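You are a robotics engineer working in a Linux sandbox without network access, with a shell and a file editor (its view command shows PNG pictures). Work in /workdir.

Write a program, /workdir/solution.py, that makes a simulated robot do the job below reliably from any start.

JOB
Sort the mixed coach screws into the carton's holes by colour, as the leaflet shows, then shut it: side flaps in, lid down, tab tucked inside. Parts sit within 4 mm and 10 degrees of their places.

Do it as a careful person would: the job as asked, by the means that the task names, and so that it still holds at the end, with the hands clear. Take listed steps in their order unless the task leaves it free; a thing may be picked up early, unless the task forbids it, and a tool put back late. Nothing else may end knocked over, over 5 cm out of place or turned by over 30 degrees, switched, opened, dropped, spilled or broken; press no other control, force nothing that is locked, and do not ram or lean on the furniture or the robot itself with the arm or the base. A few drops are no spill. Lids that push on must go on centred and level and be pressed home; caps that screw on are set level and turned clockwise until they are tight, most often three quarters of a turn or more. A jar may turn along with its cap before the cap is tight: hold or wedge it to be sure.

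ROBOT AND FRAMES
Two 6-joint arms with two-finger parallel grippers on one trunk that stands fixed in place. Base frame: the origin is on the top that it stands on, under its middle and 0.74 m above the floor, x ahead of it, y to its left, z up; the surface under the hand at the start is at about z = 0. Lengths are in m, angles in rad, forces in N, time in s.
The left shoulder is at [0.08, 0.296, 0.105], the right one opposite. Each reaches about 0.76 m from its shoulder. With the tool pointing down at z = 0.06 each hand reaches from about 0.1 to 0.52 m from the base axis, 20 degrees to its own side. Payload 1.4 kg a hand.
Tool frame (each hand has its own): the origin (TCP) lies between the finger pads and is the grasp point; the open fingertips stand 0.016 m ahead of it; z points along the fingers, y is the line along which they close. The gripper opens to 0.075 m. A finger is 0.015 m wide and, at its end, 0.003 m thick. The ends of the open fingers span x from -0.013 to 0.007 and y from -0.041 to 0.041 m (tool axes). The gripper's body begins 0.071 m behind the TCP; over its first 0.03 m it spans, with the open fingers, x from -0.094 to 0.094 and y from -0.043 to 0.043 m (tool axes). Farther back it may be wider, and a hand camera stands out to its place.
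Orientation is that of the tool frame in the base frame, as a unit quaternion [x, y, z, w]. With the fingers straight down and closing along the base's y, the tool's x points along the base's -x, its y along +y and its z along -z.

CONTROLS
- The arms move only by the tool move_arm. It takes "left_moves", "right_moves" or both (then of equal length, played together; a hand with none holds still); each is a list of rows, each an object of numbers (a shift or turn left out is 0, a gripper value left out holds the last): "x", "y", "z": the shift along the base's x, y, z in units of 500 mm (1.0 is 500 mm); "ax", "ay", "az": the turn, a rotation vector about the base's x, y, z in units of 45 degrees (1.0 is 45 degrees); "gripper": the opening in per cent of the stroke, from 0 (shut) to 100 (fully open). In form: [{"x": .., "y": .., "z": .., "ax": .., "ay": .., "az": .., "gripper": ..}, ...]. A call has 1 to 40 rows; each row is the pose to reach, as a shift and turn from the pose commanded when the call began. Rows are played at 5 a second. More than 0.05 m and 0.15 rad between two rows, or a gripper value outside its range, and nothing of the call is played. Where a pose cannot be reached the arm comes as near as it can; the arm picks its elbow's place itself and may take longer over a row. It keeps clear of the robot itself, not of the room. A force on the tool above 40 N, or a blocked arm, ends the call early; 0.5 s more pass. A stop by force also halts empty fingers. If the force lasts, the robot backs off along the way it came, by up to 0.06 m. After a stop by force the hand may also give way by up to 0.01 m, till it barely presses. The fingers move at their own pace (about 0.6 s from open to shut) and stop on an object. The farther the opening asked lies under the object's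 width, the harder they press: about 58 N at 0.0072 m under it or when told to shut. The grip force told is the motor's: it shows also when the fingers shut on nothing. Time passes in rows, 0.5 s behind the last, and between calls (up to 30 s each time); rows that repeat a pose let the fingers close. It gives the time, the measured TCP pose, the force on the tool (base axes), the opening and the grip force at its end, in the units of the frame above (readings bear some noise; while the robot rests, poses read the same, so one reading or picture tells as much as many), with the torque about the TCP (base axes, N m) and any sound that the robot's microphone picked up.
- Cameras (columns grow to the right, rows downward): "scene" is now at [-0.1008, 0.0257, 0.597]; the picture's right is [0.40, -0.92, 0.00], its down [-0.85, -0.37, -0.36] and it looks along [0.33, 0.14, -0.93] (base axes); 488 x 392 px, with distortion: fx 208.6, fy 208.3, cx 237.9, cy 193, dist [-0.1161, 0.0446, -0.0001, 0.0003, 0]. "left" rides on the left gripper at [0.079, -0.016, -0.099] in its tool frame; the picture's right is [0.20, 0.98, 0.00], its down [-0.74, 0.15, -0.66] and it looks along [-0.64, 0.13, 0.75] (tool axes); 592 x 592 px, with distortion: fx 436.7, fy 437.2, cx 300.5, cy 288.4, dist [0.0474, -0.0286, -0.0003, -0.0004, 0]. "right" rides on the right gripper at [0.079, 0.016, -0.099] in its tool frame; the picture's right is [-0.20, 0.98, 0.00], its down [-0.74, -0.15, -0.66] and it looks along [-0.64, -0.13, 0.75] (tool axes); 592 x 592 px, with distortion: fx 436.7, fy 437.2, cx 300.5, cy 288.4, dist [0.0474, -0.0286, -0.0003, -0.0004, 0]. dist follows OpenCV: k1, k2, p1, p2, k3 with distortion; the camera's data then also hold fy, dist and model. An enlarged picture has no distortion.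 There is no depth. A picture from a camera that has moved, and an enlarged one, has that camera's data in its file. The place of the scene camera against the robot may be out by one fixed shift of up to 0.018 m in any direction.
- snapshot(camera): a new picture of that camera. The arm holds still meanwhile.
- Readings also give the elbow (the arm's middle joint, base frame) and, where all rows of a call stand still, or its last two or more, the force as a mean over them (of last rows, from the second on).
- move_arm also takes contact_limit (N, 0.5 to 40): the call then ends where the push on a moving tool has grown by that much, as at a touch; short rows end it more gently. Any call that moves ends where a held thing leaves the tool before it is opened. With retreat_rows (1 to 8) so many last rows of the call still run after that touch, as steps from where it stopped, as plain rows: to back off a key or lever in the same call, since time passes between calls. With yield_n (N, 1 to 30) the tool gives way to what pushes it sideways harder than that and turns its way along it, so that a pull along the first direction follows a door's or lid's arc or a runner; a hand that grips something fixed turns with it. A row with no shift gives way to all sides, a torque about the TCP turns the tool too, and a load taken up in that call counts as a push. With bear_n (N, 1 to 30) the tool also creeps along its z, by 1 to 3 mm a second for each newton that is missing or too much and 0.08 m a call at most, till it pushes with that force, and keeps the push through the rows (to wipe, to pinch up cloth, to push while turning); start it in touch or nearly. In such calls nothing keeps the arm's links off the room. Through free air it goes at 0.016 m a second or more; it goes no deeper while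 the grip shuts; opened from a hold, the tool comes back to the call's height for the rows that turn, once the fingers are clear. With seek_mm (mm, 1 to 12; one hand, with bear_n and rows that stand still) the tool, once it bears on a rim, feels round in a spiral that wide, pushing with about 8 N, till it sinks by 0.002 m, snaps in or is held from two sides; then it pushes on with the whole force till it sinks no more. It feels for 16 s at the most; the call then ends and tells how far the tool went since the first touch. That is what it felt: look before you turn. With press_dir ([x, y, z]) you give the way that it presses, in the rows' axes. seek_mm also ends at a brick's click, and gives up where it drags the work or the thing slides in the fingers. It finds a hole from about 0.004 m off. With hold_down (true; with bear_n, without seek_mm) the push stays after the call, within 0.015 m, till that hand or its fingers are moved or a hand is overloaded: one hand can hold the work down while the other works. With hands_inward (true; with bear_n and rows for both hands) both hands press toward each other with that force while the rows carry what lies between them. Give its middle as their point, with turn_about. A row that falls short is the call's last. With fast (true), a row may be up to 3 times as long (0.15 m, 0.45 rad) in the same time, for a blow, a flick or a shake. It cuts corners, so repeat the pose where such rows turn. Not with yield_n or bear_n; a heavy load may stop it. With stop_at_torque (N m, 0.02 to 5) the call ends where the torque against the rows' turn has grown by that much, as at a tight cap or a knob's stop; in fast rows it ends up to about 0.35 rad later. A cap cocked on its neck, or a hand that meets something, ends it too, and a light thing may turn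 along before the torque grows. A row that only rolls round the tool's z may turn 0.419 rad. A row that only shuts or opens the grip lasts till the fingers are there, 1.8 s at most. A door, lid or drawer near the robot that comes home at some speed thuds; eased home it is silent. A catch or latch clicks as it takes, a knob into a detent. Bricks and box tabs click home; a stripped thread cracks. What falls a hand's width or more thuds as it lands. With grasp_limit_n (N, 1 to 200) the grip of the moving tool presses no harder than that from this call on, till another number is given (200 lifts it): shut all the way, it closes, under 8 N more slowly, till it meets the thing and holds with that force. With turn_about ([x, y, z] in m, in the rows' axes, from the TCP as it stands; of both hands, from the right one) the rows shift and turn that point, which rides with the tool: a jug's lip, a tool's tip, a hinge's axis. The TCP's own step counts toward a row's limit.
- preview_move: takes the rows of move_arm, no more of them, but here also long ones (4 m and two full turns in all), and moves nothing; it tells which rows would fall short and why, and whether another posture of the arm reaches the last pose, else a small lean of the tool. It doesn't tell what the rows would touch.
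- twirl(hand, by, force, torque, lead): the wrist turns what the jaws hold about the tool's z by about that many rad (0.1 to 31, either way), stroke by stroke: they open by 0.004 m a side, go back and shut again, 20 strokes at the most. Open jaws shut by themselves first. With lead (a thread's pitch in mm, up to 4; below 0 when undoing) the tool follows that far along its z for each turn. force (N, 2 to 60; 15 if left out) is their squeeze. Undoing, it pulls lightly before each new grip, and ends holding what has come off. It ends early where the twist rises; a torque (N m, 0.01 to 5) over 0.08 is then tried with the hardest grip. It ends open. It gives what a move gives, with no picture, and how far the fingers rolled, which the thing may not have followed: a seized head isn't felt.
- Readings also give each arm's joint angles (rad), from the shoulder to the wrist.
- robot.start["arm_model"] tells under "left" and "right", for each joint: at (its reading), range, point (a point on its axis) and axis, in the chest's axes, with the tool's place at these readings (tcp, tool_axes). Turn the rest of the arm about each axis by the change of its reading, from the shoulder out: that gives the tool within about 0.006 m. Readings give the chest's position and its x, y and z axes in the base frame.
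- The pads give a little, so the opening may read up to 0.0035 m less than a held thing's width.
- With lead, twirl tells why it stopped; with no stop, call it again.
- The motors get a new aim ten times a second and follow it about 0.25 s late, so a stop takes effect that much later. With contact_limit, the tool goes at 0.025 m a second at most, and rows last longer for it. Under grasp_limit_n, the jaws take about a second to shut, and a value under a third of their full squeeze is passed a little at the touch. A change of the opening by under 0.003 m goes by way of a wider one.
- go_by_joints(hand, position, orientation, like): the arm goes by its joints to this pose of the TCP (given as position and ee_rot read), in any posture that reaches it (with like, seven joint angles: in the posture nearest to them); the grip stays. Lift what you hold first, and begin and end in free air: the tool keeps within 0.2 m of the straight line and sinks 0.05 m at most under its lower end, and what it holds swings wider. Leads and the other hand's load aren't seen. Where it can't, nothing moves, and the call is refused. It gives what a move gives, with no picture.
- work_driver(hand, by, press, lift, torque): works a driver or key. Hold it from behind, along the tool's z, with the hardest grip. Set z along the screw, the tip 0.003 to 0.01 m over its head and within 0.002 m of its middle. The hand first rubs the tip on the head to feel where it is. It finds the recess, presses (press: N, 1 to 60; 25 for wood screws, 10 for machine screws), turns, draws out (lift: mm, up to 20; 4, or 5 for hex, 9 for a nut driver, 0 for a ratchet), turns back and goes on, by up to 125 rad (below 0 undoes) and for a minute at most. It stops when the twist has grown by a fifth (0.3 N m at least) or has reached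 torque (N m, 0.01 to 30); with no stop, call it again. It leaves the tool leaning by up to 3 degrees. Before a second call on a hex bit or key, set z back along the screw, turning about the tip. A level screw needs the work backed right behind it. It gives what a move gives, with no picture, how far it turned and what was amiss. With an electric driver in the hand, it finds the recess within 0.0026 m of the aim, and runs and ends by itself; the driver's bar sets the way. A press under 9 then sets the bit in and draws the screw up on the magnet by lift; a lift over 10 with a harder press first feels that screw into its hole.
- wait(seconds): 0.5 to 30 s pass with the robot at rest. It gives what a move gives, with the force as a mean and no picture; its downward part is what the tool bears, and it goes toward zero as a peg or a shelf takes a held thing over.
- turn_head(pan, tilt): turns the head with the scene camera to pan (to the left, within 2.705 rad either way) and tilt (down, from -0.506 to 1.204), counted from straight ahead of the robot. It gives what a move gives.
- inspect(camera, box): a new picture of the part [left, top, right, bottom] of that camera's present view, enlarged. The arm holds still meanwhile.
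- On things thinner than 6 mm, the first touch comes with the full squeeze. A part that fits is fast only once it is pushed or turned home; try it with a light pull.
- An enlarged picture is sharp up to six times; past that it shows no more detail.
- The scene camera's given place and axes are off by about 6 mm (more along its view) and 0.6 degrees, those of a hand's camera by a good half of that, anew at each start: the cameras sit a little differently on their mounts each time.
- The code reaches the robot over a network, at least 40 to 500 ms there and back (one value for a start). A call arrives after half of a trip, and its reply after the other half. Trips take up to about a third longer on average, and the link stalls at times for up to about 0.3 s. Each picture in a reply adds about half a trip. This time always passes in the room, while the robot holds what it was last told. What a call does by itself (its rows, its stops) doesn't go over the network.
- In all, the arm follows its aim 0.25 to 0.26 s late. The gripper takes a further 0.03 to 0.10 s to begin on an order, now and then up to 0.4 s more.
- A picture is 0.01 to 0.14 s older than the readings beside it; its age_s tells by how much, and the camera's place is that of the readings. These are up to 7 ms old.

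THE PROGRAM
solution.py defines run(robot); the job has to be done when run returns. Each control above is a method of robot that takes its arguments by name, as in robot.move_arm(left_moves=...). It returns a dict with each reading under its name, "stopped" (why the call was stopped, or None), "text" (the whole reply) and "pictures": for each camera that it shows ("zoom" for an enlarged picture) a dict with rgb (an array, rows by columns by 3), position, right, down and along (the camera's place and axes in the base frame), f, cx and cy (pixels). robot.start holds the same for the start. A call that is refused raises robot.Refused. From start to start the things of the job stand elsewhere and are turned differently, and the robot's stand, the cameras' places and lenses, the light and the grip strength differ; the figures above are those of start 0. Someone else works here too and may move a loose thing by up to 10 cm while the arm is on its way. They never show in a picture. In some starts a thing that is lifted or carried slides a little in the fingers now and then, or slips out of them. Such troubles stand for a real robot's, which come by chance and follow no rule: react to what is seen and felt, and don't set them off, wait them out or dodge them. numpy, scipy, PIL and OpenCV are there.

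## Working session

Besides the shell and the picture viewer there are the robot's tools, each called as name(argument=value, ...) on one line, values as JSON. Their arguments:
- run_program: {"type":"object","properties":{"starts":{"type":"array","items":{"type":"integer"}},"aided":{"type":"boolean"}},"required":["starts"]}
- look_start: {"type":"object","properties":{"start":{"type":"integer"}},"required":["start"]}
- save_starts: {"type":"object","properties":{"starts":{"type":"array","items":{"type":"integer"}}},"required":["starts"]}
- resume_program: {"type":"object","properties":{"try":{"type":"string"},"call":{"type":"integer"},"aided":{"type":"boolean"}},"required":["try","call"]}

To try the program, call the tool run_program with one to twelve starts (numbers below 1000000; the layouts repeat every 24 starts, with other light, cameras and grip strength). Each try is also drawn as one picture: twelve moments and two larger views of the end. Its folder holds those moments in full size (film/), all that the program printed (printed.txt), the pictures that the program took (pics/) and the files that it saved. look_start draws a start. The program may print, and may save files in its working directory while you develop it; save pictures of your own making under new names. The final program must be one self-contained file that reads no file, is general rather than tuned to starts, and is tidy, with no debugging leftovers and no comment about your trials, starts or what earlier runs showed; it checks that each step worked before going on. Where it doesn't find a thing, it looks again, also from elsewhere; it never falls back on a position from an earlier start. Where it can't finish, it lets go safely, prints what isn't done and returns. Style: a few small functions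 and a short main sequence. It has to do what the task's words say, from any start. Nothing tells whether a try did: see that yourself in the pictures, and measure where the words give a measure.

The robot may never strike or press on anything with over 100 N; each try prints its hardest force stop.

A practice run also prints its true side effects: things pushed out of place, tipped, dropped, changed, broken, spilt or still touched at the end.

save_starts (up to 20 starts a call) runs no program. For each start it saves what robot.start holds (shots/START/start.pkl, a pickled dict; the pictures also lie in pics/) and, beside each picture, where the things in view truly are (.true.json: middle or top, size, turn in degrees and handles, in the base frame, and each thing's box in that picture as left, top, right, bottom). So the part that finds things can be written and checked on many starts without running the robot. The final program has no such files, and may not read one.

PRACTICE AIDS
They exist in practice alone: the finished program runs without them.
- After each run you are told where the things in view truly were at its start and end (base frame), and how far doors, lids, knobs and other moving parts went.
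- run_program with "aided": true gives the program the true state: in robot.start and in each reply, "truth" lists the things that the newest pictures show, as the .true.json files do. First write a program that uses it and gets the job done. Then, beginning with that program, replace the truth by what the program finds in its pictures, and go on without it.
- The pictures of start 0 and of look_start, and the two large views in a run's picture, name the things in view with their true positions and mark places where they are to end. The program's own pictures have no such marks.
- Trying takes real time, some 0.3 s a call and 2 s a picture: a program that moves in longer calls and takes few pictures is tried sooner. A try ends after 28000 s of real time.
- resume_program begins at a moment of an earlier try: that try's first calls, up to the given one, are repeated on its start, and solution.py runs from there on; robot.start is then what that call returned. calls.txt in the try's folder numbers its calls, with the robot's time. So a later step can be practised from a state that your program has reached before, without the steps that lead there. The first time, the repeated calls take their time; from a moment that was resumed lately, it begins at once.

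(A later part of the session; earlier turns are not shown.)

View /workdir/dev/v.png

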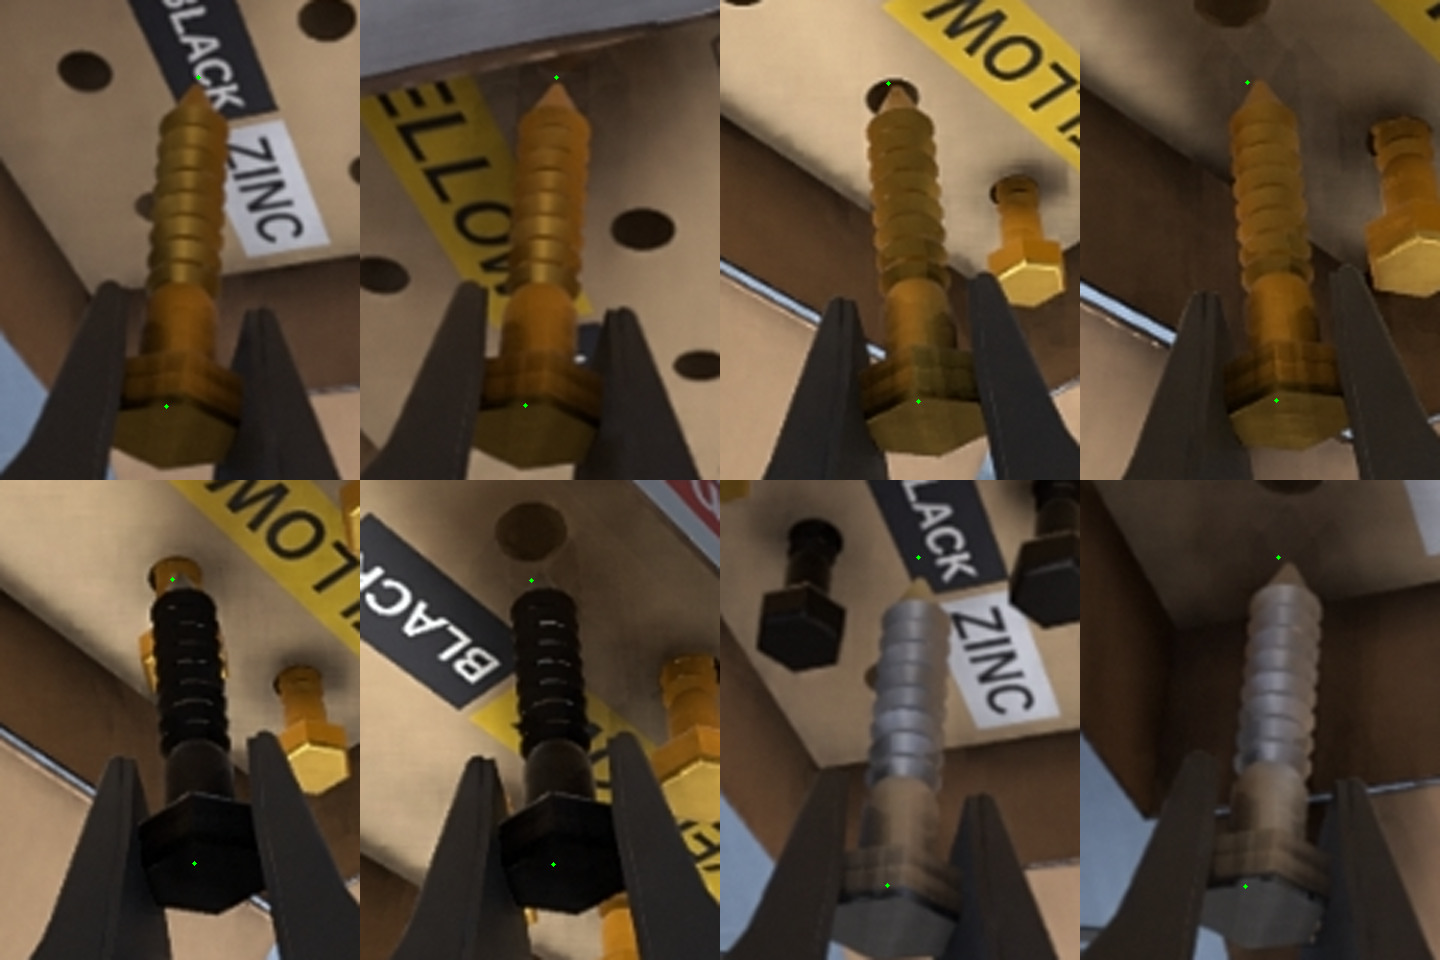

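```bash
cd /workdir && ls && ls src dev && wc -l src/*.py && cat src/a_base.py src/b_kin.py src/c_belief.py
```

```text
dev
pics
runs
shots
solution.py
src
start0
dev:
b1.py
b2.py
b3.py
build.sh
cal.pkl
cal2.pkl
cam.pkl
crop.py
dbg.py
e1.py
e2.py
e3.py
e4.py
from.py
g1.py
kin.py
lib0.py
m0.png
m1.png
m1.py
m2.py
m3.py
m4.py
m5.py
m6.py
m7.py
mont.py
replay.py
t1.py
t2.py
t3.py
t4.py
t5.py
t6.py
t_park.py
tab.py
v.png
v2.png
x1.py
x2.py
xlib.py

src:
a_base.py
b_kin.py
c_belief.py
d_arm.py
e_things.py
f_view.py
g_scene.py
h_sort.py
i_shut.py
z_main.py
  180 src/a_base.py
   61 src/b_kin.py
   53 src/c_belief.py
  125 src/d_arm.py
  104 src/e_things.py
  171 src/f_view.py
   87 src/g_scene.py
  173 src/h_sort.py
   65 src/i_shut.py
   18 src/z_main.py
 1037 total
"""Sort coach screws into their carton by colour and shut the carton.

The scene camera finds the things and checks each step; the hand cameras guide the fingers.
Every picture of a known thing also refines the errors of the arms' readings and the cameras.
Lengths are in metres; the angles in the tables below and in attitude() are in degrees.
"""
import functools
import itertools

import cv2
import numpy as np
from scipy import ndimage
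from scipy.spatial.distance import cdist
from scipy.spatial.transform import Rotation

MM = 0.001
DEG = np.pi / 180

# The carton's frame: x along the front to the right, y towards the lid, z up from the table.
HOLES = [np.array([x, y, 28.5]) * MM for x in (-51, -17, 17, 51) for y in (20, -20)]
HOLE_COLOURS = ["yellow"] * 4 + ["black"] * 2 + ["zinc"] * 2
HOLE_RADIUS = 4.5 * MM
INSERT_Z = 28.5 * MM
LABELS = ((-68.4, -0.6, 1), (1.0, 33.0, 1), (35.0, 68.2, -1))  # from, to (mm); 1 if darker than the card
CARDS = {"left": (39, 34.5), "right": (39, 34.5), "lid": (75, 87.5), "tab": (72, 15)}  # mm: half width, length
OPEN = {"left": 132, "right": 138, "lid": 128, "tab": 36}

# The blocks, and the screws, whose frame lies in the middle of the head with z down the shank.
BLOCK_HALF, BLOCK_Z = 55 * MM, 28 * MM
SOCKETS = [np.array([x, y, 28]) * MM for x in (-25, 25) for y in (-25, 25)]
HEAD_FLATS, HEAD_HALF, TIP = 13 * MM, 2.8 * MM, 43.2 * MM
HEAD_IN_BLOCK, HEAD_IN_CARTON = 49.2 * MM, 47.2 * MM

# The hand, in the tool frame.
STROKE = 75 * MM
FINGERTIP = np.array([0, 0, 16]) * MM
GRIP_POINT = np.array([-2, 0, 6]) * MM
PICK_GAP, RELEASE_GAP = 28 * MM, 20 * MM
ROW_UNITS = np.array([0.5] * 3 + [np.pi / 4] * 3)
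REST = {"left": np.array([-0.3, -0.8, 1.95, 0.5, 1.57, 0]), "right": np.array([0, -0.8, 1.95, 0.5, 1.57, 0])}


class Trouble(Exception):
    """A step did not work."""


# ---------------------------------------------------------------- geometry

def frame(position=(0, 0, 0), turn=(0, 0, 0)):
    """A 4 x 4 pose from a position and a rotation vector or matrix."""
    pose = np.eye(4)
    turn = np.asarray(turn, float)
    pose[:3, :3] = turn if turn.ndim == 2 else cv2.Rodrigues(turn)[0]
    pose[:3, 3] = position
    return pose


def inverse(pose):
    return frame(-pose[:3, :3].T @ pose[:3, 3], pose[:3, :3].T)


def apply(pose, points):
    return np.asarray(points) @ pose[:3, :3].T + pose[:3, 3]


def on_table(x, y, yaw):
    return frame((x, y, 0), (0, 0, yaw))


def yaw_of(pose):
    return np.arctan2(pose[1, 0], pose[0, 0])


def raised(pose, height):
    return frame((0, 0, height)) @ pose


def difference(start, end):
    """Shift and rotation vector, in the outer frame's axes, that lead from one pose to another."""
    turn = Rotation.from_matrix(end[:3, :3] @ start[:3, :3].T).as_rotvec()
    return np.concatenate([end[:3, 3] - start[:3, 3], turn])


def moved(pose, step):
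    return frame(pose[:3, 3] + step[:3], frame(turn=step[3:])[:3, :3] @ pose[:3, :3])


def attitude(heading, lean=0, roll=0):
    """The tool pointing down, its camera looking along `heading`, its fingers leant that way."""
    turn = Rotation.from_euler("ZYX", [heading, -lean, roll], degrees=True).as_matrix()
    return turn @ np.diag([-1.0, 1, -1])


def tool_at(point, turn, tool_point):
    """The tool pose with this rotation that brings a point of the tool to a place."""
    return frame(point - turn @ tool_point, turn)


def box(pose, low, high):
    """A box between two corners (mm) of a frame, as its inverse pose and half sizes."""
    low, high = np.array(low) * MM, np.array(high) * MM
    return inverse(pose @ frame((low + high) / 2)), (high - low) / 2


def clearance(balls, boxes):
    """The least distance between balls (x, y, z, radius) and boxes."""
    poses, halves = map(np.array, zip(*boxes))
    local = balls[:, :3] @ poses[:, :3, :3].transpose(0, 2, 1) + poses[:, None, :3, 3]
    outside = np.abs(local) - halves[:, None]
    distance = np.linalg.norm(np.maximum(outside, 0), axis=2) + np.minimum(outside.max(2), 0)
    return (distance - balls[:, 3]).min()


def spacing(balls, others):
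    """The least distance between two sets of balls."""
    return (cdist(balls[:, :3], others[:, :3]) - balls[:, 3:] - others[:, 3]).min()


def hidden(eye, points, boxes):
    """Which of the points a box hides from the eye."""
    result = np.zeros(len(points), bool)
    for pose, half in boxes:
        start = apply(pose, eye)
        ray = apply(pose, points) - start + 1e-9
        near, far = (-half - start) / ray, (half - start) / ray
        enter, leave = np.minimum(near, far).max(1), np.maximum(near, far).min(1)
        result |= (enter < leave) & (enter < 0.995) & (leave > 0)
    return result


# ---------------------------------------------------------------- shapes

def hinge(part, angles):
    """The frame of a flap, the lid or the tab in the carton's: x along the fold, y along the card."""
    if part == "tab":
        return hinge("lid", angles) @ frame((0, CARDS["lid"][1] * MM, 0), ((angles["tab"] - 90) * DEG, 0, 0))
    place, yaw = {"left": ((-75, 0, 57), -90), "right": ((75, 0, 57), 90),
                  "lid": ((0, 45, 58), 180)}[part]
    return frame(np.array(place) * MM, (0, 0, yaw * DEG)) @ frame(turn=(angles[part] * DEG, 0, 0))


def screw_boxes(screw):
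    return [box(screw, (-7.5, -6.5, -2.8), (7.5, 6.5, 2.8)), box(screw, (-4, -4, 0), (4, 4, 43))]


def upright(pose, place, height):
    """The pose of a screw that stands at a place of a thing, its flats facing the thing's x."""
    return pose @ frame((*place[:2], height), attitude(90))


@functools.lru_cache
def hand_balls(gap, side):
    """Balls that fill the fingers, the gripper's body and the camera, in the tool frame."""
    balls = []
    for back in (2.5, 7, 13, 20, 28, 37, 47, 58, 70):
        thick = np.interp(back, (0, 28, 80), (2.5, 7, 28))
        edge = np.interp(back, (0, 22, 55, 61, 71), (-5.5, -24, -54, -64, -95))
        radius = max(0.6 * thick, 2.5)
        for x in np.linspace(edge + radius, 6 - radius, int((6 - edge) / (1.7 * radius)) + 1):
            balls += [(x, way * (gap / MM + thick) / 2, 16 - back, radius) for way in (-1, 1)]
    wide = max(gap / MM / 2 + 14, 34)
    balls += [(x, y, -80, 17) for x in np.linspace(-81, -7, 4) for y in np.linspace(-wide, wide, 4)]
    balls += [(-44, 0, z, 32) for z in (-110, -145, -180)]
    out = 1 if side == "right" else -1
    balls += [(x, out * (x + 44) / 7.3, -116, 9) for x in (0, 20, 40, 60)] + [(88, out * 18, -111, 20)]
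    return np.array(balls) * MM


SURROUNDINGS = [box(np.eye(4), *corners) for corners in (
    ((-900, -900, -50), (900, 900, 0)),  # the table
    ((-50, -50, 0), (50, 50, 25)), ((-25, -25, 0), (25, 25, 600)),  # the scene camera's pole
    ((25, 265, 0), (95, 335, 70)), ((25, -335, 0), (95, -265, 70)),  # the arms' feet
    ((550, -900, 0), (900, 900, 900)), ((-900, -900, 0), (900, -520, 900)))]  # the ends of the work space
UNKNOWN_PLACE = (0.05, 0.05, 0.3)
SCREW_BALLS = np.array([(0, 0, 0, 7.5)] + [(0, 0, z, 4) for z in (10, 17, 24, 31, 39)]) * MM


def placed(pose, balls):
    return np.c_[apply(pose, balls[:, :3]), balls[:, 3]]



# ---------------------------------------------------------------- arms

class Chain:
    """The kinematics of one arm: from joint readings, given their errors, to true poses and back."""

    JOINTS = [0, 1, 3, 4, 5, 6]
    # Errors: offsets and play of the joints, sag of shoulder and wrist, shift and tilt of the foot.
    EXPECTED = np.r_[np.zeros(12), 0.012, 0.015, np.zeros(5)]
    SPREAD = np.r_[[0.022] * 6, [0.0013] * 6, 0.008, 0.005, 0.006, 0.004, 0.003, 0.008, 0.012]
    EXACT = np.zeros(19)

    def __init__(self, start, side):
        model, chest = start["arm_model"][side], np.array(start["chest position"])
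        self.zero = np.array(model["at"])[self.JOINTS]
        self.low, self.high = np.array(model["range"])[self.JOINTS].T
        self.points = np.array(model["point"])[self.JOINTS] + chest
        axes = np.array(model["axis"])[self.JOINTS]
        self.axes = axes / np.linalg.norm(axes, axis=1, keepdims=True)
        turn = Rotation.from_matrix(np.array(model["tool_axes"]).T).as_matrix()
        self.tool = frame(np.array(model["tcp"]) + chest, turn)

    def links(self, joints, errors=EXACT):
        """The tool's pose, and each joint's point and axis."""
        sag = (0, errors[12] * np.sin(joints[1]), 0, errors[13] * np.sin(sum(joints[1:4])), 0, 0)
        angles = joints - self.zero + errors[:6] + errors[6:12] + sag
        turn, shift, points, axes = cv2.Rodrigues(np.append(errors[17:19], 0))[0], errors[14:17], [], []
        for point, axis, angle in zip(self.points, self.axes, angles):
            points.append(turn @ point + shift)
            axes.append(turn @ axis)
            turn = turn @ cv2.Rodrigues(axis * angle)[0]
            shift = points[-1] - turn @ point
        return frame(shift, turn) @ self.tool, np.array(points), np.array(axes)

    def pose(self, joints, errors=EXACT):
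        return self.links(joints, errors)[0]

    def solve(self, goal, joints=None, errors=EXACT):
        """Joint readings for a tool pose, regardless of the joints' ranges; None if there are none."""
        if joints is None:
            wrist = apply(goal, (-0.044, 0, -0.17)) - self.points[0]
            joints = np.array([np.arctan2(wrist[1], wrist[0]) * self.axes[0, 2], 0.1, 1.8, 1, 1.57, 0])
        weight = np.array([1, 1, 1, 0.2, 0.2, 0.2])
        for _ in range(20):
            pose, points, axes = self.links(joints, errors)
            error = difference(pose, goal) * weight
            if np.abs(error).max() < 3e-5:
                return joints
            jacobian = np.hstack([np.cross(axes, pose[:3, 3] - points), axes]) * weight
            step = np.linalg.solve(jacobian @ jacobian.T + 1e-5 * np.eye(6), jacobian @ error)
            joints = joints + step * min(1, 0.6 / np.abs(step).max())
        return None

    def margin(self, joints):
        """How far (rad) the joints are from their ends, and the arm from a singular posture."""
        if joints is None:
            return -1
        _, points, axes = self.links(joints)
        wrist_out = (points[4] - points[0])[:2] @ (axes[1, 1], -axes[1, 0])
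        return min((joints - self.low).min(), (self.high - joints).min(), joints[2] / 2 - 0.25, 4 * wrist_out - 0.12)


class Belief:
    """A Kalman filter over named entries: errors of the arms and cameras, places of the things."""

    def __init__(self):
        self.slots, self.mean, self.cov = {}, np.zeros(0), np.zeros((0, 0))

    def __getitem__(self, name):
        return self.mean[self.slots[name]]

    def copy(self):
        twin = Belief()
        twin.adopt(self)
        return twin

    def adopt(self, other):
        self.slots, self.mean, self.cov = dict(other.slots), other.mean.copy(), other.cov.copy()

    def reset(self, name, value, spread):
        """Begin an entry anew."""
        if name not in self.slots:
            self.slots[name] = len(self.mean) + np.arange(len(spread))
            self.mean, self.cov = (np.pad(part, (0, len(spread))) for part in (self.mean, self.cov))
        self.drift(name, spread, keep=0)
        self.mean[self.slots[name]] = value

    def drift(self, name, spread, keep=1, part=slice(None)):
        """Let an entry, or a part of it, keep only a share of its value and change by chance."""
        slot = self.slots[name][part]
        self.mean[slot] *= keep
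        self.cov[slot] *= keep
        self.cov[:, slot] *= keep
        self.cov[slot, slot] += np.square(spread)

    def given(self, misfit, names, start=None, outlier=np.inf):
        """The belief after a measurement, and how many standard deviations off that was.

        misfit(belief) gives the measurement's errors in standard deviations; it depends on `names`.
        """
        trial, prior = (start or self).copy(), np.linalg.inv(self.cov)
        for _ in range(3):
            errors = misfit(trial)
            slope = np.zeros((len(trial.mean), len(errors)))
            for index in np.concatenate([self.slots[name] for name in names]):
                trial.mean[index] += 1e-5
                slope[index] = (misfit(trial) - errors) / 1e-5
                trial.mean[index] -= 1e-5
            weighted = slope / (1 + (errors / outlier) ** 2)
            trial.cov = np.linalg.inv(prior + weighted @ slope.T)
            trial.mean += trial.cov @ (prior @ (self.mean - trial.mean) - weighted @ errors)
        shift = trial.mean - self.mean
        return trial, np.sqrt(shift @ prior @ shift + (misfit(trial) ** 2).sum())
```

```bash
cd /workdir && cat src/d_arm.py src/e_things.py src/f_view.py
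```

```text
class Arm:
    """One arm. Its poses are the true ones as far as the belief knows; its joint angles are as read."""

    def __init__(self, scene, side):
        start = scene.robot.start
        self.scene, self.side, self.chain = scene, side, Chain(start, side)
        scene.belief.reset(side, Chain.EXPECTED, Chain.SPREAD)
        scene.belief.reset(side + " camera", 0, [3.5 * MM] * 3 + [0.3 * DEG] * 3)
        self.held = None  # the pose of a held screw in the tool frame
        self.joints = self.chain.zero
        self.read(start)
        self.mount = inverse(self.chain.pose(self.joints)) @ camera_pose(start["pictures"][side])

    def read(self, reply):
        angles = np.array(reply[self.side + "_joint angles"])[Chain.JOINTS]
        turn = Rotation.from_quat(reply[self.side + "_ee_rot"]).as_matrix()
        finer = self.chain.solve(frame(reply[self.side + "_position"], turn), angles)
        keep = np.exp(-np.abs(angles - self.joints).max() / 0.3)  # the play changes as the arm moves
        self.scene.belief.drift(self.side, Chain.SPREAD[6:12] * np.sqrt(1 - keep ** 2), keep, slice(6, 12))
        self.joints = angles if finer is None else finer
        self.gap, self.force = reply[self.side + "_finger_gap"], np.array(reply[self.side + "_ft_force"])

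    @property
    def errors(self):
        return self.scene.belief[self.side]

    @property
    def pose(self):
        return self.chain.pose(self.joints, self.errors)

    def solve(self, goal, near=None):
        return self.chain.solve(goal, near, self.errors)

    def balls(self, joints, gap=None, held=None):
        """Balls that fill the upper arm (five), the forearm and wrist (seven), the hand and a held screw."""
        tool, points, axes = self.chain.links(joints, self.errors)
        line = np.vstack([points[1] + np.outer(np.arange(5) / 4, points[2] - points[1]),
                          points[2] + np.outer(np.arange(1, 6) / 5, points[3] - points[2]),
                          points[4], points[4] - 0.03 * axes[4] * axes[0, 2]])
        hand = hand_balls(round(self.gap if gap is None else gap, 3), self.side)
        screw = [] if held is None else [placed(tool @ held, SCREW_BALLS)]
        return np.vstack([np.column_stack([line, [0.04] * 12]), placed(tool, hand)] + screw)

    def room(self, joints, obstacles, gap=None, held=None):
        """How far the arm in a posture is from boxes and balls, and its hand from its upper arm."""
        boxes, others = obstacles
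        balls = self.balls(joints, gap, held)
        return min(clearance(balls[1:], boxes), spacing(balls, others), spacing(balls[12:], balls[:5]))

    def glide(self, start, end, pace=1.0):
        """Joint angles, row by row, from one posture to another."""
        poses = [self.chain.pose(joints) for joints in np.linspace(start, end, 5)]
        steps = np.array([difference(*pair) for pair in zip(poses, poses[1:])]).reshape(-1, 2, 3)
        rows = 4 * (np.linalg.norm(steps, axis=2) / (0.036, 0.12)).max() / pace
        return list(np.linspace(start, end, int(rows) + 2)[1:])

    def route(self, end):
        """A way to a posture that keeps clear of everything: straight, or by a small detour."""
        start = self.joints
        room = functools.partial(self.room, obstacles=self.scene.obstacles(self), held=self.held)
        ends = [(self.chain.pose(joints)[:3, 3], 0.7 * room(joints) - MM) for joints in (start, end)]

        def free(joints):
            place = self.chain.pose(joints)[:3, 3]
            needed = min(tight + 0.15 * np.linalg.norm(place - near) for near, tight in ends)
            return room(joints) >= min(15 * MM, needed)

        lift, chance = np.array([0, -0.6, -0.2, -0.2, 0, 0]), np.random.default_rng(0)
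        for detour in np.linspace(0, 1, 150):
            stops = [start + (end - start) * share + detour * (lift + 0.5 * chance.normal(size=6))
                     for share in (0.15, 0.85)]
            legs = list(zip([start] + stops, stops + [end]))
            if min(map(self.chain.margin, stops)) >= min(0.05, self.chain.margin(start), self.chain.margin(end)) and all(
                    free(joints) for leg in legs for joints in self.glide(*leg, pace=0.4)):
                return [joints for leg in legs for joints in self.glide(*leg)]
        raise Trouble(f"the {self.side} arm finds no free way")

    def line(self, *goals, step=15 * MM):
        """Joint angles, row by row, that take the tool straight through these poses."""
        pose, path = self.pose, [self.joints]
        for goal in goals:
            change = difference(pose, goal)
            rows = int(max(np.linalg.norm(change[:3]) / step, np.linalg.norm(change[3:]) / 0.1)) + 1
            for share in np.arange(1, rows + 1) / rows:
                path.append(self.solve(moved(pose, change * share), path[-1]))
                if self.chain.margin(path[-1]) < 0.005:
                    raise Trouble(f"the {self.side} arm does not reach")
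            pose = goal
        return path[1:]

    def rows(self, path, gap):
        """The rows of move_arm for a path. Counted from the reading, they make up for any lag."""
        grip = {} if gap is None else {"gripper": float(100 * gap / STROKE)}
        steps = [difference(self.chain.pose(self.joints), self.chain.pose(joints)) for joints in path]
        return [dict(zip(("x", "y", "z", "ax", "ay", "az"), map(float, step / ROW_UNITS)), **grip)
                for step in steps]

    def play(self, path, gap=None, **options):
        return self.scene.play({self: path}, gap, **options)

    def go(self, *goals, step=15 * MM, gap=None, **options):
        return self.play(self.line(*goals, step=step), gap, **options)

    def travel(self, goal):
        end = self.solve(goal)
        if self.chain.margin(end) < 0.02:
            raise Trouble(f"the {self.side} arm does not reach")
        self.play(self.route(end))

    def settle(self, goal):
        """Bring the tool exactly to a pose nearby."""
        for _ in range(4):
            if np.abs(difference(self.pose, goal) * (1, 1, 1, 0.05, 0.05, 0.05)).max() < 0.6 * MM:
                return
            self.go(goal)

    def grip(self, gap, **options):
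        self.play([self.joints] * 2, gap, **options)

    def rest(self):
        """Stand upright, out of the other arm's and the scene camera's way."""
        if np.abs(self.joints - REST[self.side]).max() > 0.1:
            self.play(self.route(REST[self.side]))


# ---------------------------------------------------------------- things

def trace(corners, step=3):
    """Short pieces of edge along a line through corners (mm). Seen from outside, the side on
    their right is the lighter one."""
    corners, pieces = np.array(corners, float), []
    for start, end in zip(corners, corners[1:]):
        count = max(1, round(np.linalg.norm(end - start) / step))
        shares = ((np.arange(count) + 0.5) / count)[:, None, None] + [[0], [0.001]]
        pieces.append(start + shares * (end - start))
    return np.concatenate(pieces) * MM


def ring(centre, radius, count=12):
    """The edge of a dark disc."""
    angles = np.arange(count)[:, None] * 2 * np.pi / count + [0, 0.01]
    return centre + radius * np.dstack([np.cos(angles), np.sin(angles), 0 * angles])


def blueness(rgb):
    """Tells the table from card and wood, and their lit faces from the dark ones."""
    return (rgb[..., 2] - rgb[..., 0]) / (rgb.mean(2) / 2 + rgb.mean() / 2 + 5)


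class Thing:
    """Something on the table, with edges for the cameras to find and boxes for the arms to avoid."""

    contrast = staticmethod(blueness)

    def __init__(self, belief, name):
        self.belief, self.name, self.screws = belief, name, {}

    @property
    def pose(self):
        return on_table(*self.belief[self.name])


class Block(Thing):
    """A block with four sockets; `screws` gives the colour of the screw in each full one."""

    radius, level, tile, turns = 90 * MM, BLOCK_Z, 0.16, np.arange(-135, -45, 6) * DEG

    def screw(self, socket):
        return upright(self.pose, SOCKETS[socket], HEAD_IN_BLOCK)

    def edges(self, eye):
        sides = []
        for quarter in range(4):
            side = frame(turn=(0, 0, quarter * np.pi / 2))
            face = (eye @ side[:3, 0] - BLOCK_HALF) / eye[2]  # how much of this side shows
            for height in (28,) if face < 0.01 else (28, 0) if face > 0.15 else ():
                sides.append(apply(side, trace([(55, -53, height), (55, 53, height)])))
        return np.concatenate(sides)

    def boxes(self, pose):
        return [box(pose, (-54.9, -54.9, 0.1), (54.9, 54.9, 27.9))] + [
            part for socket in self.screws for part in screw_boxes(upright(pose, SOCKETS[socket], HEAD_IN_BLOCK))]


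class Carton(Thing):
    """The carton; `screws` gives the colour in each full hole, `angles` how far each part is open."""

    radius, level, tile, turns = 90 * MM, INSERT_Z, 0.32, np.arange(-160, -20, 5) * DEG

    def __init__(self, belief, name):
        super().__init__(belief, name)
        self.angles = dict(OPEN)

    @staticmethod
    def contrast(rgb):
        return np.log(rgb[..., 2] + 10)

    def screw(self, hole):
        return upright(self.pose, HOLES[hole], HEAD_IN_CARTON)

    def edges(self, eye):
        holes = [ring(place, HOLE_RADIUS) for hole, place in enumerate(HOLES) if hole not in self.screws]
        labels = [trace([(x, y, INSERT_Z / MM) for x, y in
                         ((left, -8), (right, -8), (right, 8), (left, 8), (left, -8))][::way])
                  for left, right, way in LABELS]
        return np.concatenate(holes + labels)

    def boxes(self, pose, without=()):
        walls = [box(pose, (-75, y, 0), (75, y + 1, 56)) for y in (-45, 44)]
        walls += [box(pose, (x, -45, 0), (x + 1, 45, 56)) for x in (-75, 74)]
        cards = [box(pose @ hinge(part, self.angles), (-half, 0, -0.5), (half, length, 0.5))
                 for part, (half, length) in CARDS.items() if part not in without]
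        return [box(pose, (-75, -45, 0), (75, 45, 28))] + walls + cards + [
            part for hole in self.screws for part in screw_boxes(upright(pose, HOLES[hole], HEAD_IN_CARTON))]


class Leaflet(Thing):
    """The leaflet on its stand; its frame lies in the middle of its lower edge."""

    radius, level, tile, turns = 350 * MM, 0, 0.16, np.arange(-120, -58, 3) * DEG
    SHEET = frame(turn=(63 * DEG, 0, 0))

    def edges(self, eye):
        return apply(self.SHEET, trace([(-210, 100, 0), (-210, 0, 0), (210, 0, 0), (210, 100, 0)], 6))

    def boxes(self, pose):
        return [box(pose @ self.SHEET, (-209, 1, -40), (209, 297, -1))]


# ---------------------------------------------------------------- seeing

def camera_pose(picture):
    turn = np.array([picture[axis] for axis in ("right", "down", "along")]).T
    return frame(picture["position"], Rotation.from_matrix(turn).as_matrix())


def sample(image, pixels):
    return ndimage.map_coordinates(image, (pixels[..., 1], pixels[..., 0]), order=1, mode="nearest")


def normals(pieces):
    """Unit vectors to the lighter side of pieces of edge in a picture."""
    along = pieces[:, 1] - pieces[:, 0]
    return along[:, ::-1] * (-1, 1) / np.linalg.norm(along, axis=1, keepdims=True)


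class View:
    """A picture and the camera that took it: the scene camera, or that of an arm."""

    def __init__(self, scene, picture, arm=None):
        self.scene, self.arm = scene, arm
        self.names = (arm.side + " camera", arm.side) if arm else ("scene camera",)
        self.rgb, self.stated = picture["rgb"].astype(np.float32), camera_pose(picture)
        if arm:  # count the camera's stated place from the tool
            self.joints, self.stated = arm.joints, inverse(arm.chain.pose(arm.joints)) @ self.stated
        self.focal = np.array([picture["f"], picture.get("fy", picture["f"])])
        self.centre, self.dist = np.array([picture["cx"], picture["cy"]]), picture.get("dist", (0, 0))
        self.free = self.free_of(np.vstack([a.balls(a.joints, held=a.held) for a in scene.arms.values()]))

    def pose(self, belief=None):
        belief = belief or self.scene.belief
        pose = self.stated @ frame(*belief[self.names[0]].reshape(2, 3))
        return self.arm.chain.pose(self.joints, belief[self.arm.side]) @ pose if self.arm else pose

    def pixels(self, points, belief=None):
        local = apply(inverse(self.pose(belief)), points)
        flat = local[..., :2] / np.maximum(local[..., 2:], MM)
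        square = np.minimum((flat ** 2).sum(-1, keepdims=True), 3)
        return flat * (1 + self.dist[0] * square + self.dist[1] * square ** 2) * self.focal + self.centre

    def scale(self, points, belief=None):
        """Pixels a metre at these points."""
        return self.focal[0] / np.maximum(apply(inverse(self.pose(belief)), points)[..., 2], MM)

    def free_of(self, balls):
        """A mask of the pixels that these balls do not cover."""
        free = np.pad(np.ones(np.array(self.rgb.shape[:2]) - 8, np.uint8), 4)
        for pixel, scale, radius in zip(self.pixels(balls[:, :3]), self.scale(balls[:, :3]), balls[:, 3]):
            if self.focal[0] / scale > radius + 15 * MM:
                cv2.circle(free, tuple(map(int, pixel)), int(scale * (radius + 2 * MM)), 0, -1)
        return free

    def search(self, thing, centre, reach, turns):
        """The best match of a thing's edges within reach of a place, as its score and x, y, yaw."""
        cell, eye, middle = thing.radius / 60, self.pose()[:3, 3], np.array([*centre, thing.level])
        steps = np.arange(-int(reach / cell) - 60, int(reach / cell) + 61) * cell
        pixels = self.pixels(middle + np.dstack(np.meshgrid(steps, -steps, [0])))
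        blur = max(0.5, self.scale(middle) * cell / 2)
        plan = sample(cv2.GaussianBlur(thing.contrast(self.rgb), None, min(blur, 6)), pixels)
        free = sample(self.free, pixels).astype(np.float32)
        slope = np.dstack(np.gradient(cv2.GaussianBlur(plan, None, 1.0))[::-1])
        slope *= free[..., None] / np.sqrt((slope ** 2).sum(2, keepdims=True) + 0.03 ** 2)
        best = (-np.inf, None)
        for turn in turns:
            pose = on_table(*centre, turn)
            edges = apply(pose, thing.edges(apply(inverse(pose), eye)))
            edges = edges[~hidden(eye, edges[:, 0], thing.boxes(pose))]
            edges = eye + (edges - eye) * (eye[2] - thing.level) / (eye[2] - edges[..., 2:])
            pieces = (edges - middle)[..., :2] * (1, -1) / cell + 60
            model = np.zeros((121, 121, 2), np.float32)
            np.add.at(model, tuple(np.clip(pieces[:, 0].round().astype(int), 0, 120).T[::-1]), normals(pieces))
            seen = cv2.matchTemplate(free, np.linalg.norm(model, axis=2), cv2.TM_CCORR)
            scores = cv2.matchTemplate(slope, model, cv2.TM_CCORR) / np.sqrt(np.maximum(seen, 0) + 10)
            _, score, _, (column, row) = cv2.minMaxLoc(scores)
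            if score > best[0]:
                best = score, np.array([centre[0] + steps[column + 60], centre[1] - steps[row + 60], turn])
        return best

    def match(self, image, edges, belief, reach):
        """Where edges (base frame) show in the picture: the pixels, normals, and which were found."""
        pieces, span = self.pixels(edges, belief), max(1.5, reach * np.median(self.scale(edges[:, 0], belief)))
        across, steps = normals(pieces), np.arange(-int(4 * span) - 4, int(4 * span) + 5) / 4
        profile = sample(image, pieces[:, :1] + steps[:, None] * across[:, None])
        rise, steps = profile[:, 8:] - profile[:, :-8], steps[4:-4]
        peak = (rise * (1 - 0.3 * (steps / span) ** 2)).argmax(1)
        found = (rise.max(1) > 0.08) & (peak > 0) & (peak < len(steps) - 1)
        return pieces[:, 0] + steps[peak, None] * across, across, found

    def fit(self, thing, prior, reaches=(4 * MM, 2.5 * MM, 1.5 * MM, 1 * MM)):
        """Refine a belief by the thing's edges. Gives it, and the count and share of edges that fit."""
        image, belief, good = cv2.GaussianBlur(thing.contrast(self.rgb), None, 0.8), prior, []
        others = self.scene.boxes(without=thing)
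        for reach in reaches:
            pose, eye = on_table(*belief[thing.name]), self.pose(belief)[:3, 3]
            local = thing.edges(apply(inverse(pose), eye))
            points = apply(pose, local[:, 0])
            local = local[(sample(self.free, self.pixels(points, belief)) > 0)
                          & ~hidden(eye, points, thing.boxes(pose) + others)]
            if len(local) < 12:
                return prior, 0, 0
            targets, across, found = self.match(image, apply(pose, local), belief, reach)
            if found.sum() < 12:
                return prior, 0, 0
            scale = np.median(self.scale(points, belief))
            noise = (0.3 + 0.1 * MM * scale) * np.sqrt(found.sum() / 12)

            def misfit(trial):
                pixels = self.pixels(apply(on_table(*trial[thing.name]), local[found, 0]), trial)
                return ((pixels - targets[found]) * across[found]).sum(1) / noise

            tolerance = max(0.7, reach * scale / 2.5) / noise
            belief, _ = prior.given(misfit, (*self.names, thing.name), belief, tolerance)
            good = np.abs(misfit(belief)) < 1.5 * tolerance
            self.kept = thing.name, local[found, 0][good], targets[found][good], across[found][good], noise
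        return belief, good.sum(), good.sum() / len(local)

    def locate(self, thing, reach=30 * MM, turn=10 * DEG):
        """Find a thing near its believed place and learn from that. Tells whether it was found."""
        belief, place = self.scene.belief.copy(), self.scene.belief[thing.name]
        belief.drift(thing.name, (0.2 * MM, 0.2 * MM, 0.1 * DEG))
        _, seen = self.search(thing, place[:2], reach, place[2] + np.arange(-turn, turn + 0.01, 2.5 * DEG))
        marks = np.array([(x, y, thing.level) for x in (-0.04, 0.04) for y in (-0.03, 0.03)])
        pixels = self.pixels(apply(on_table(*seen), marks))
        noise = 4 * MM * self.scale(apply(on_table(*seen), marks))[:, None]

        def misfit(trial):
            return ((self.pixels(apply(on_table(*trial[thing.name]), marks), trial) - pixels) / noise).ravel()

        rough, surprise = belief.given(misfit, (*self.names, thing.name))
        if surprise > 4:  # it has been moved
            belief.reset(thing.name, seen, UNKNOWN_PLACE)
            rough, _ = belief.given(misfit, (*self.names, thing.name))
        fitted, count, share = self.fit(thing, rough)
        self.scene.note("locate", self.names[-1], thing.name, count, share, surprise)
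        if count >= 20 and share >= 0.55:
            self.scene.belief.adopt(fitted)
        return count >= 20 and share >= 0.55

    def colour(self, screw):
        """The colour of the top of a screw's head."""
        pixels = self.pixels(apply(screw, ring((0, 0, -HEAD_HALF), 3 * MM)[:, 0]))
        return np.array([np.median(sample(self.rgb[..., channel], pixels)) for channel in range(3)])

    def fingertips(self):
        """Learn how a hand's camera sits from where it sees the open fingertips."""
        belief, arm = self.scene.belief, self.arm
        tips = apply(arm.pose, [(6 * MM, way * (arm.gap / 2 + 1.4 * MM), 15 * MM) for way in (-1, 1)])
        seen = []
        for left, top in self.pixels(tips).astype(int) - 45:
            window = cv2.resize(self.rgb[top:top + 90, left:left + 90].max(2), None, fx=4, fy=4)
            labels, count = ndimage.label(window < (np.percentile(window, 2) + np.median(window)) / 2)
            rows, columns = np.nonzero(labels == 1 + np.bincount(labels[-1], minlength=count + 1)[1:].argmax())
            seen.append((left + (columns[rows < rows.min() + 8].mean() + 0.5) / 4 - 0.5, top + rows.min() / 4 - 0.5))
        fitted, surprise = belief.given(lambda trial: (self.pixels(tips, trial) - seen).ravel() / 0.8, self.names[:1])
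        self.scene.note("tips", self.names[1], surprise, fitted[self.names[0]][:3] / MM)
        if surprise < 4.5:
            belief.adopt(fitted)
        return surprise < 4.5


def screw_colour(rgb, wood):
    """The name of the colour seen at the place of a screw's head; None if that is the bare block."""
    red, green, blue = rgb + 5
    if blue / red < 0.65 and green / red > 0.66:
        return "yellow"
    if green / red < 0.75 or blue / red > 1.3:
        return None
    return "zinc" if red > 0.8 * wood[0] else "black"
```

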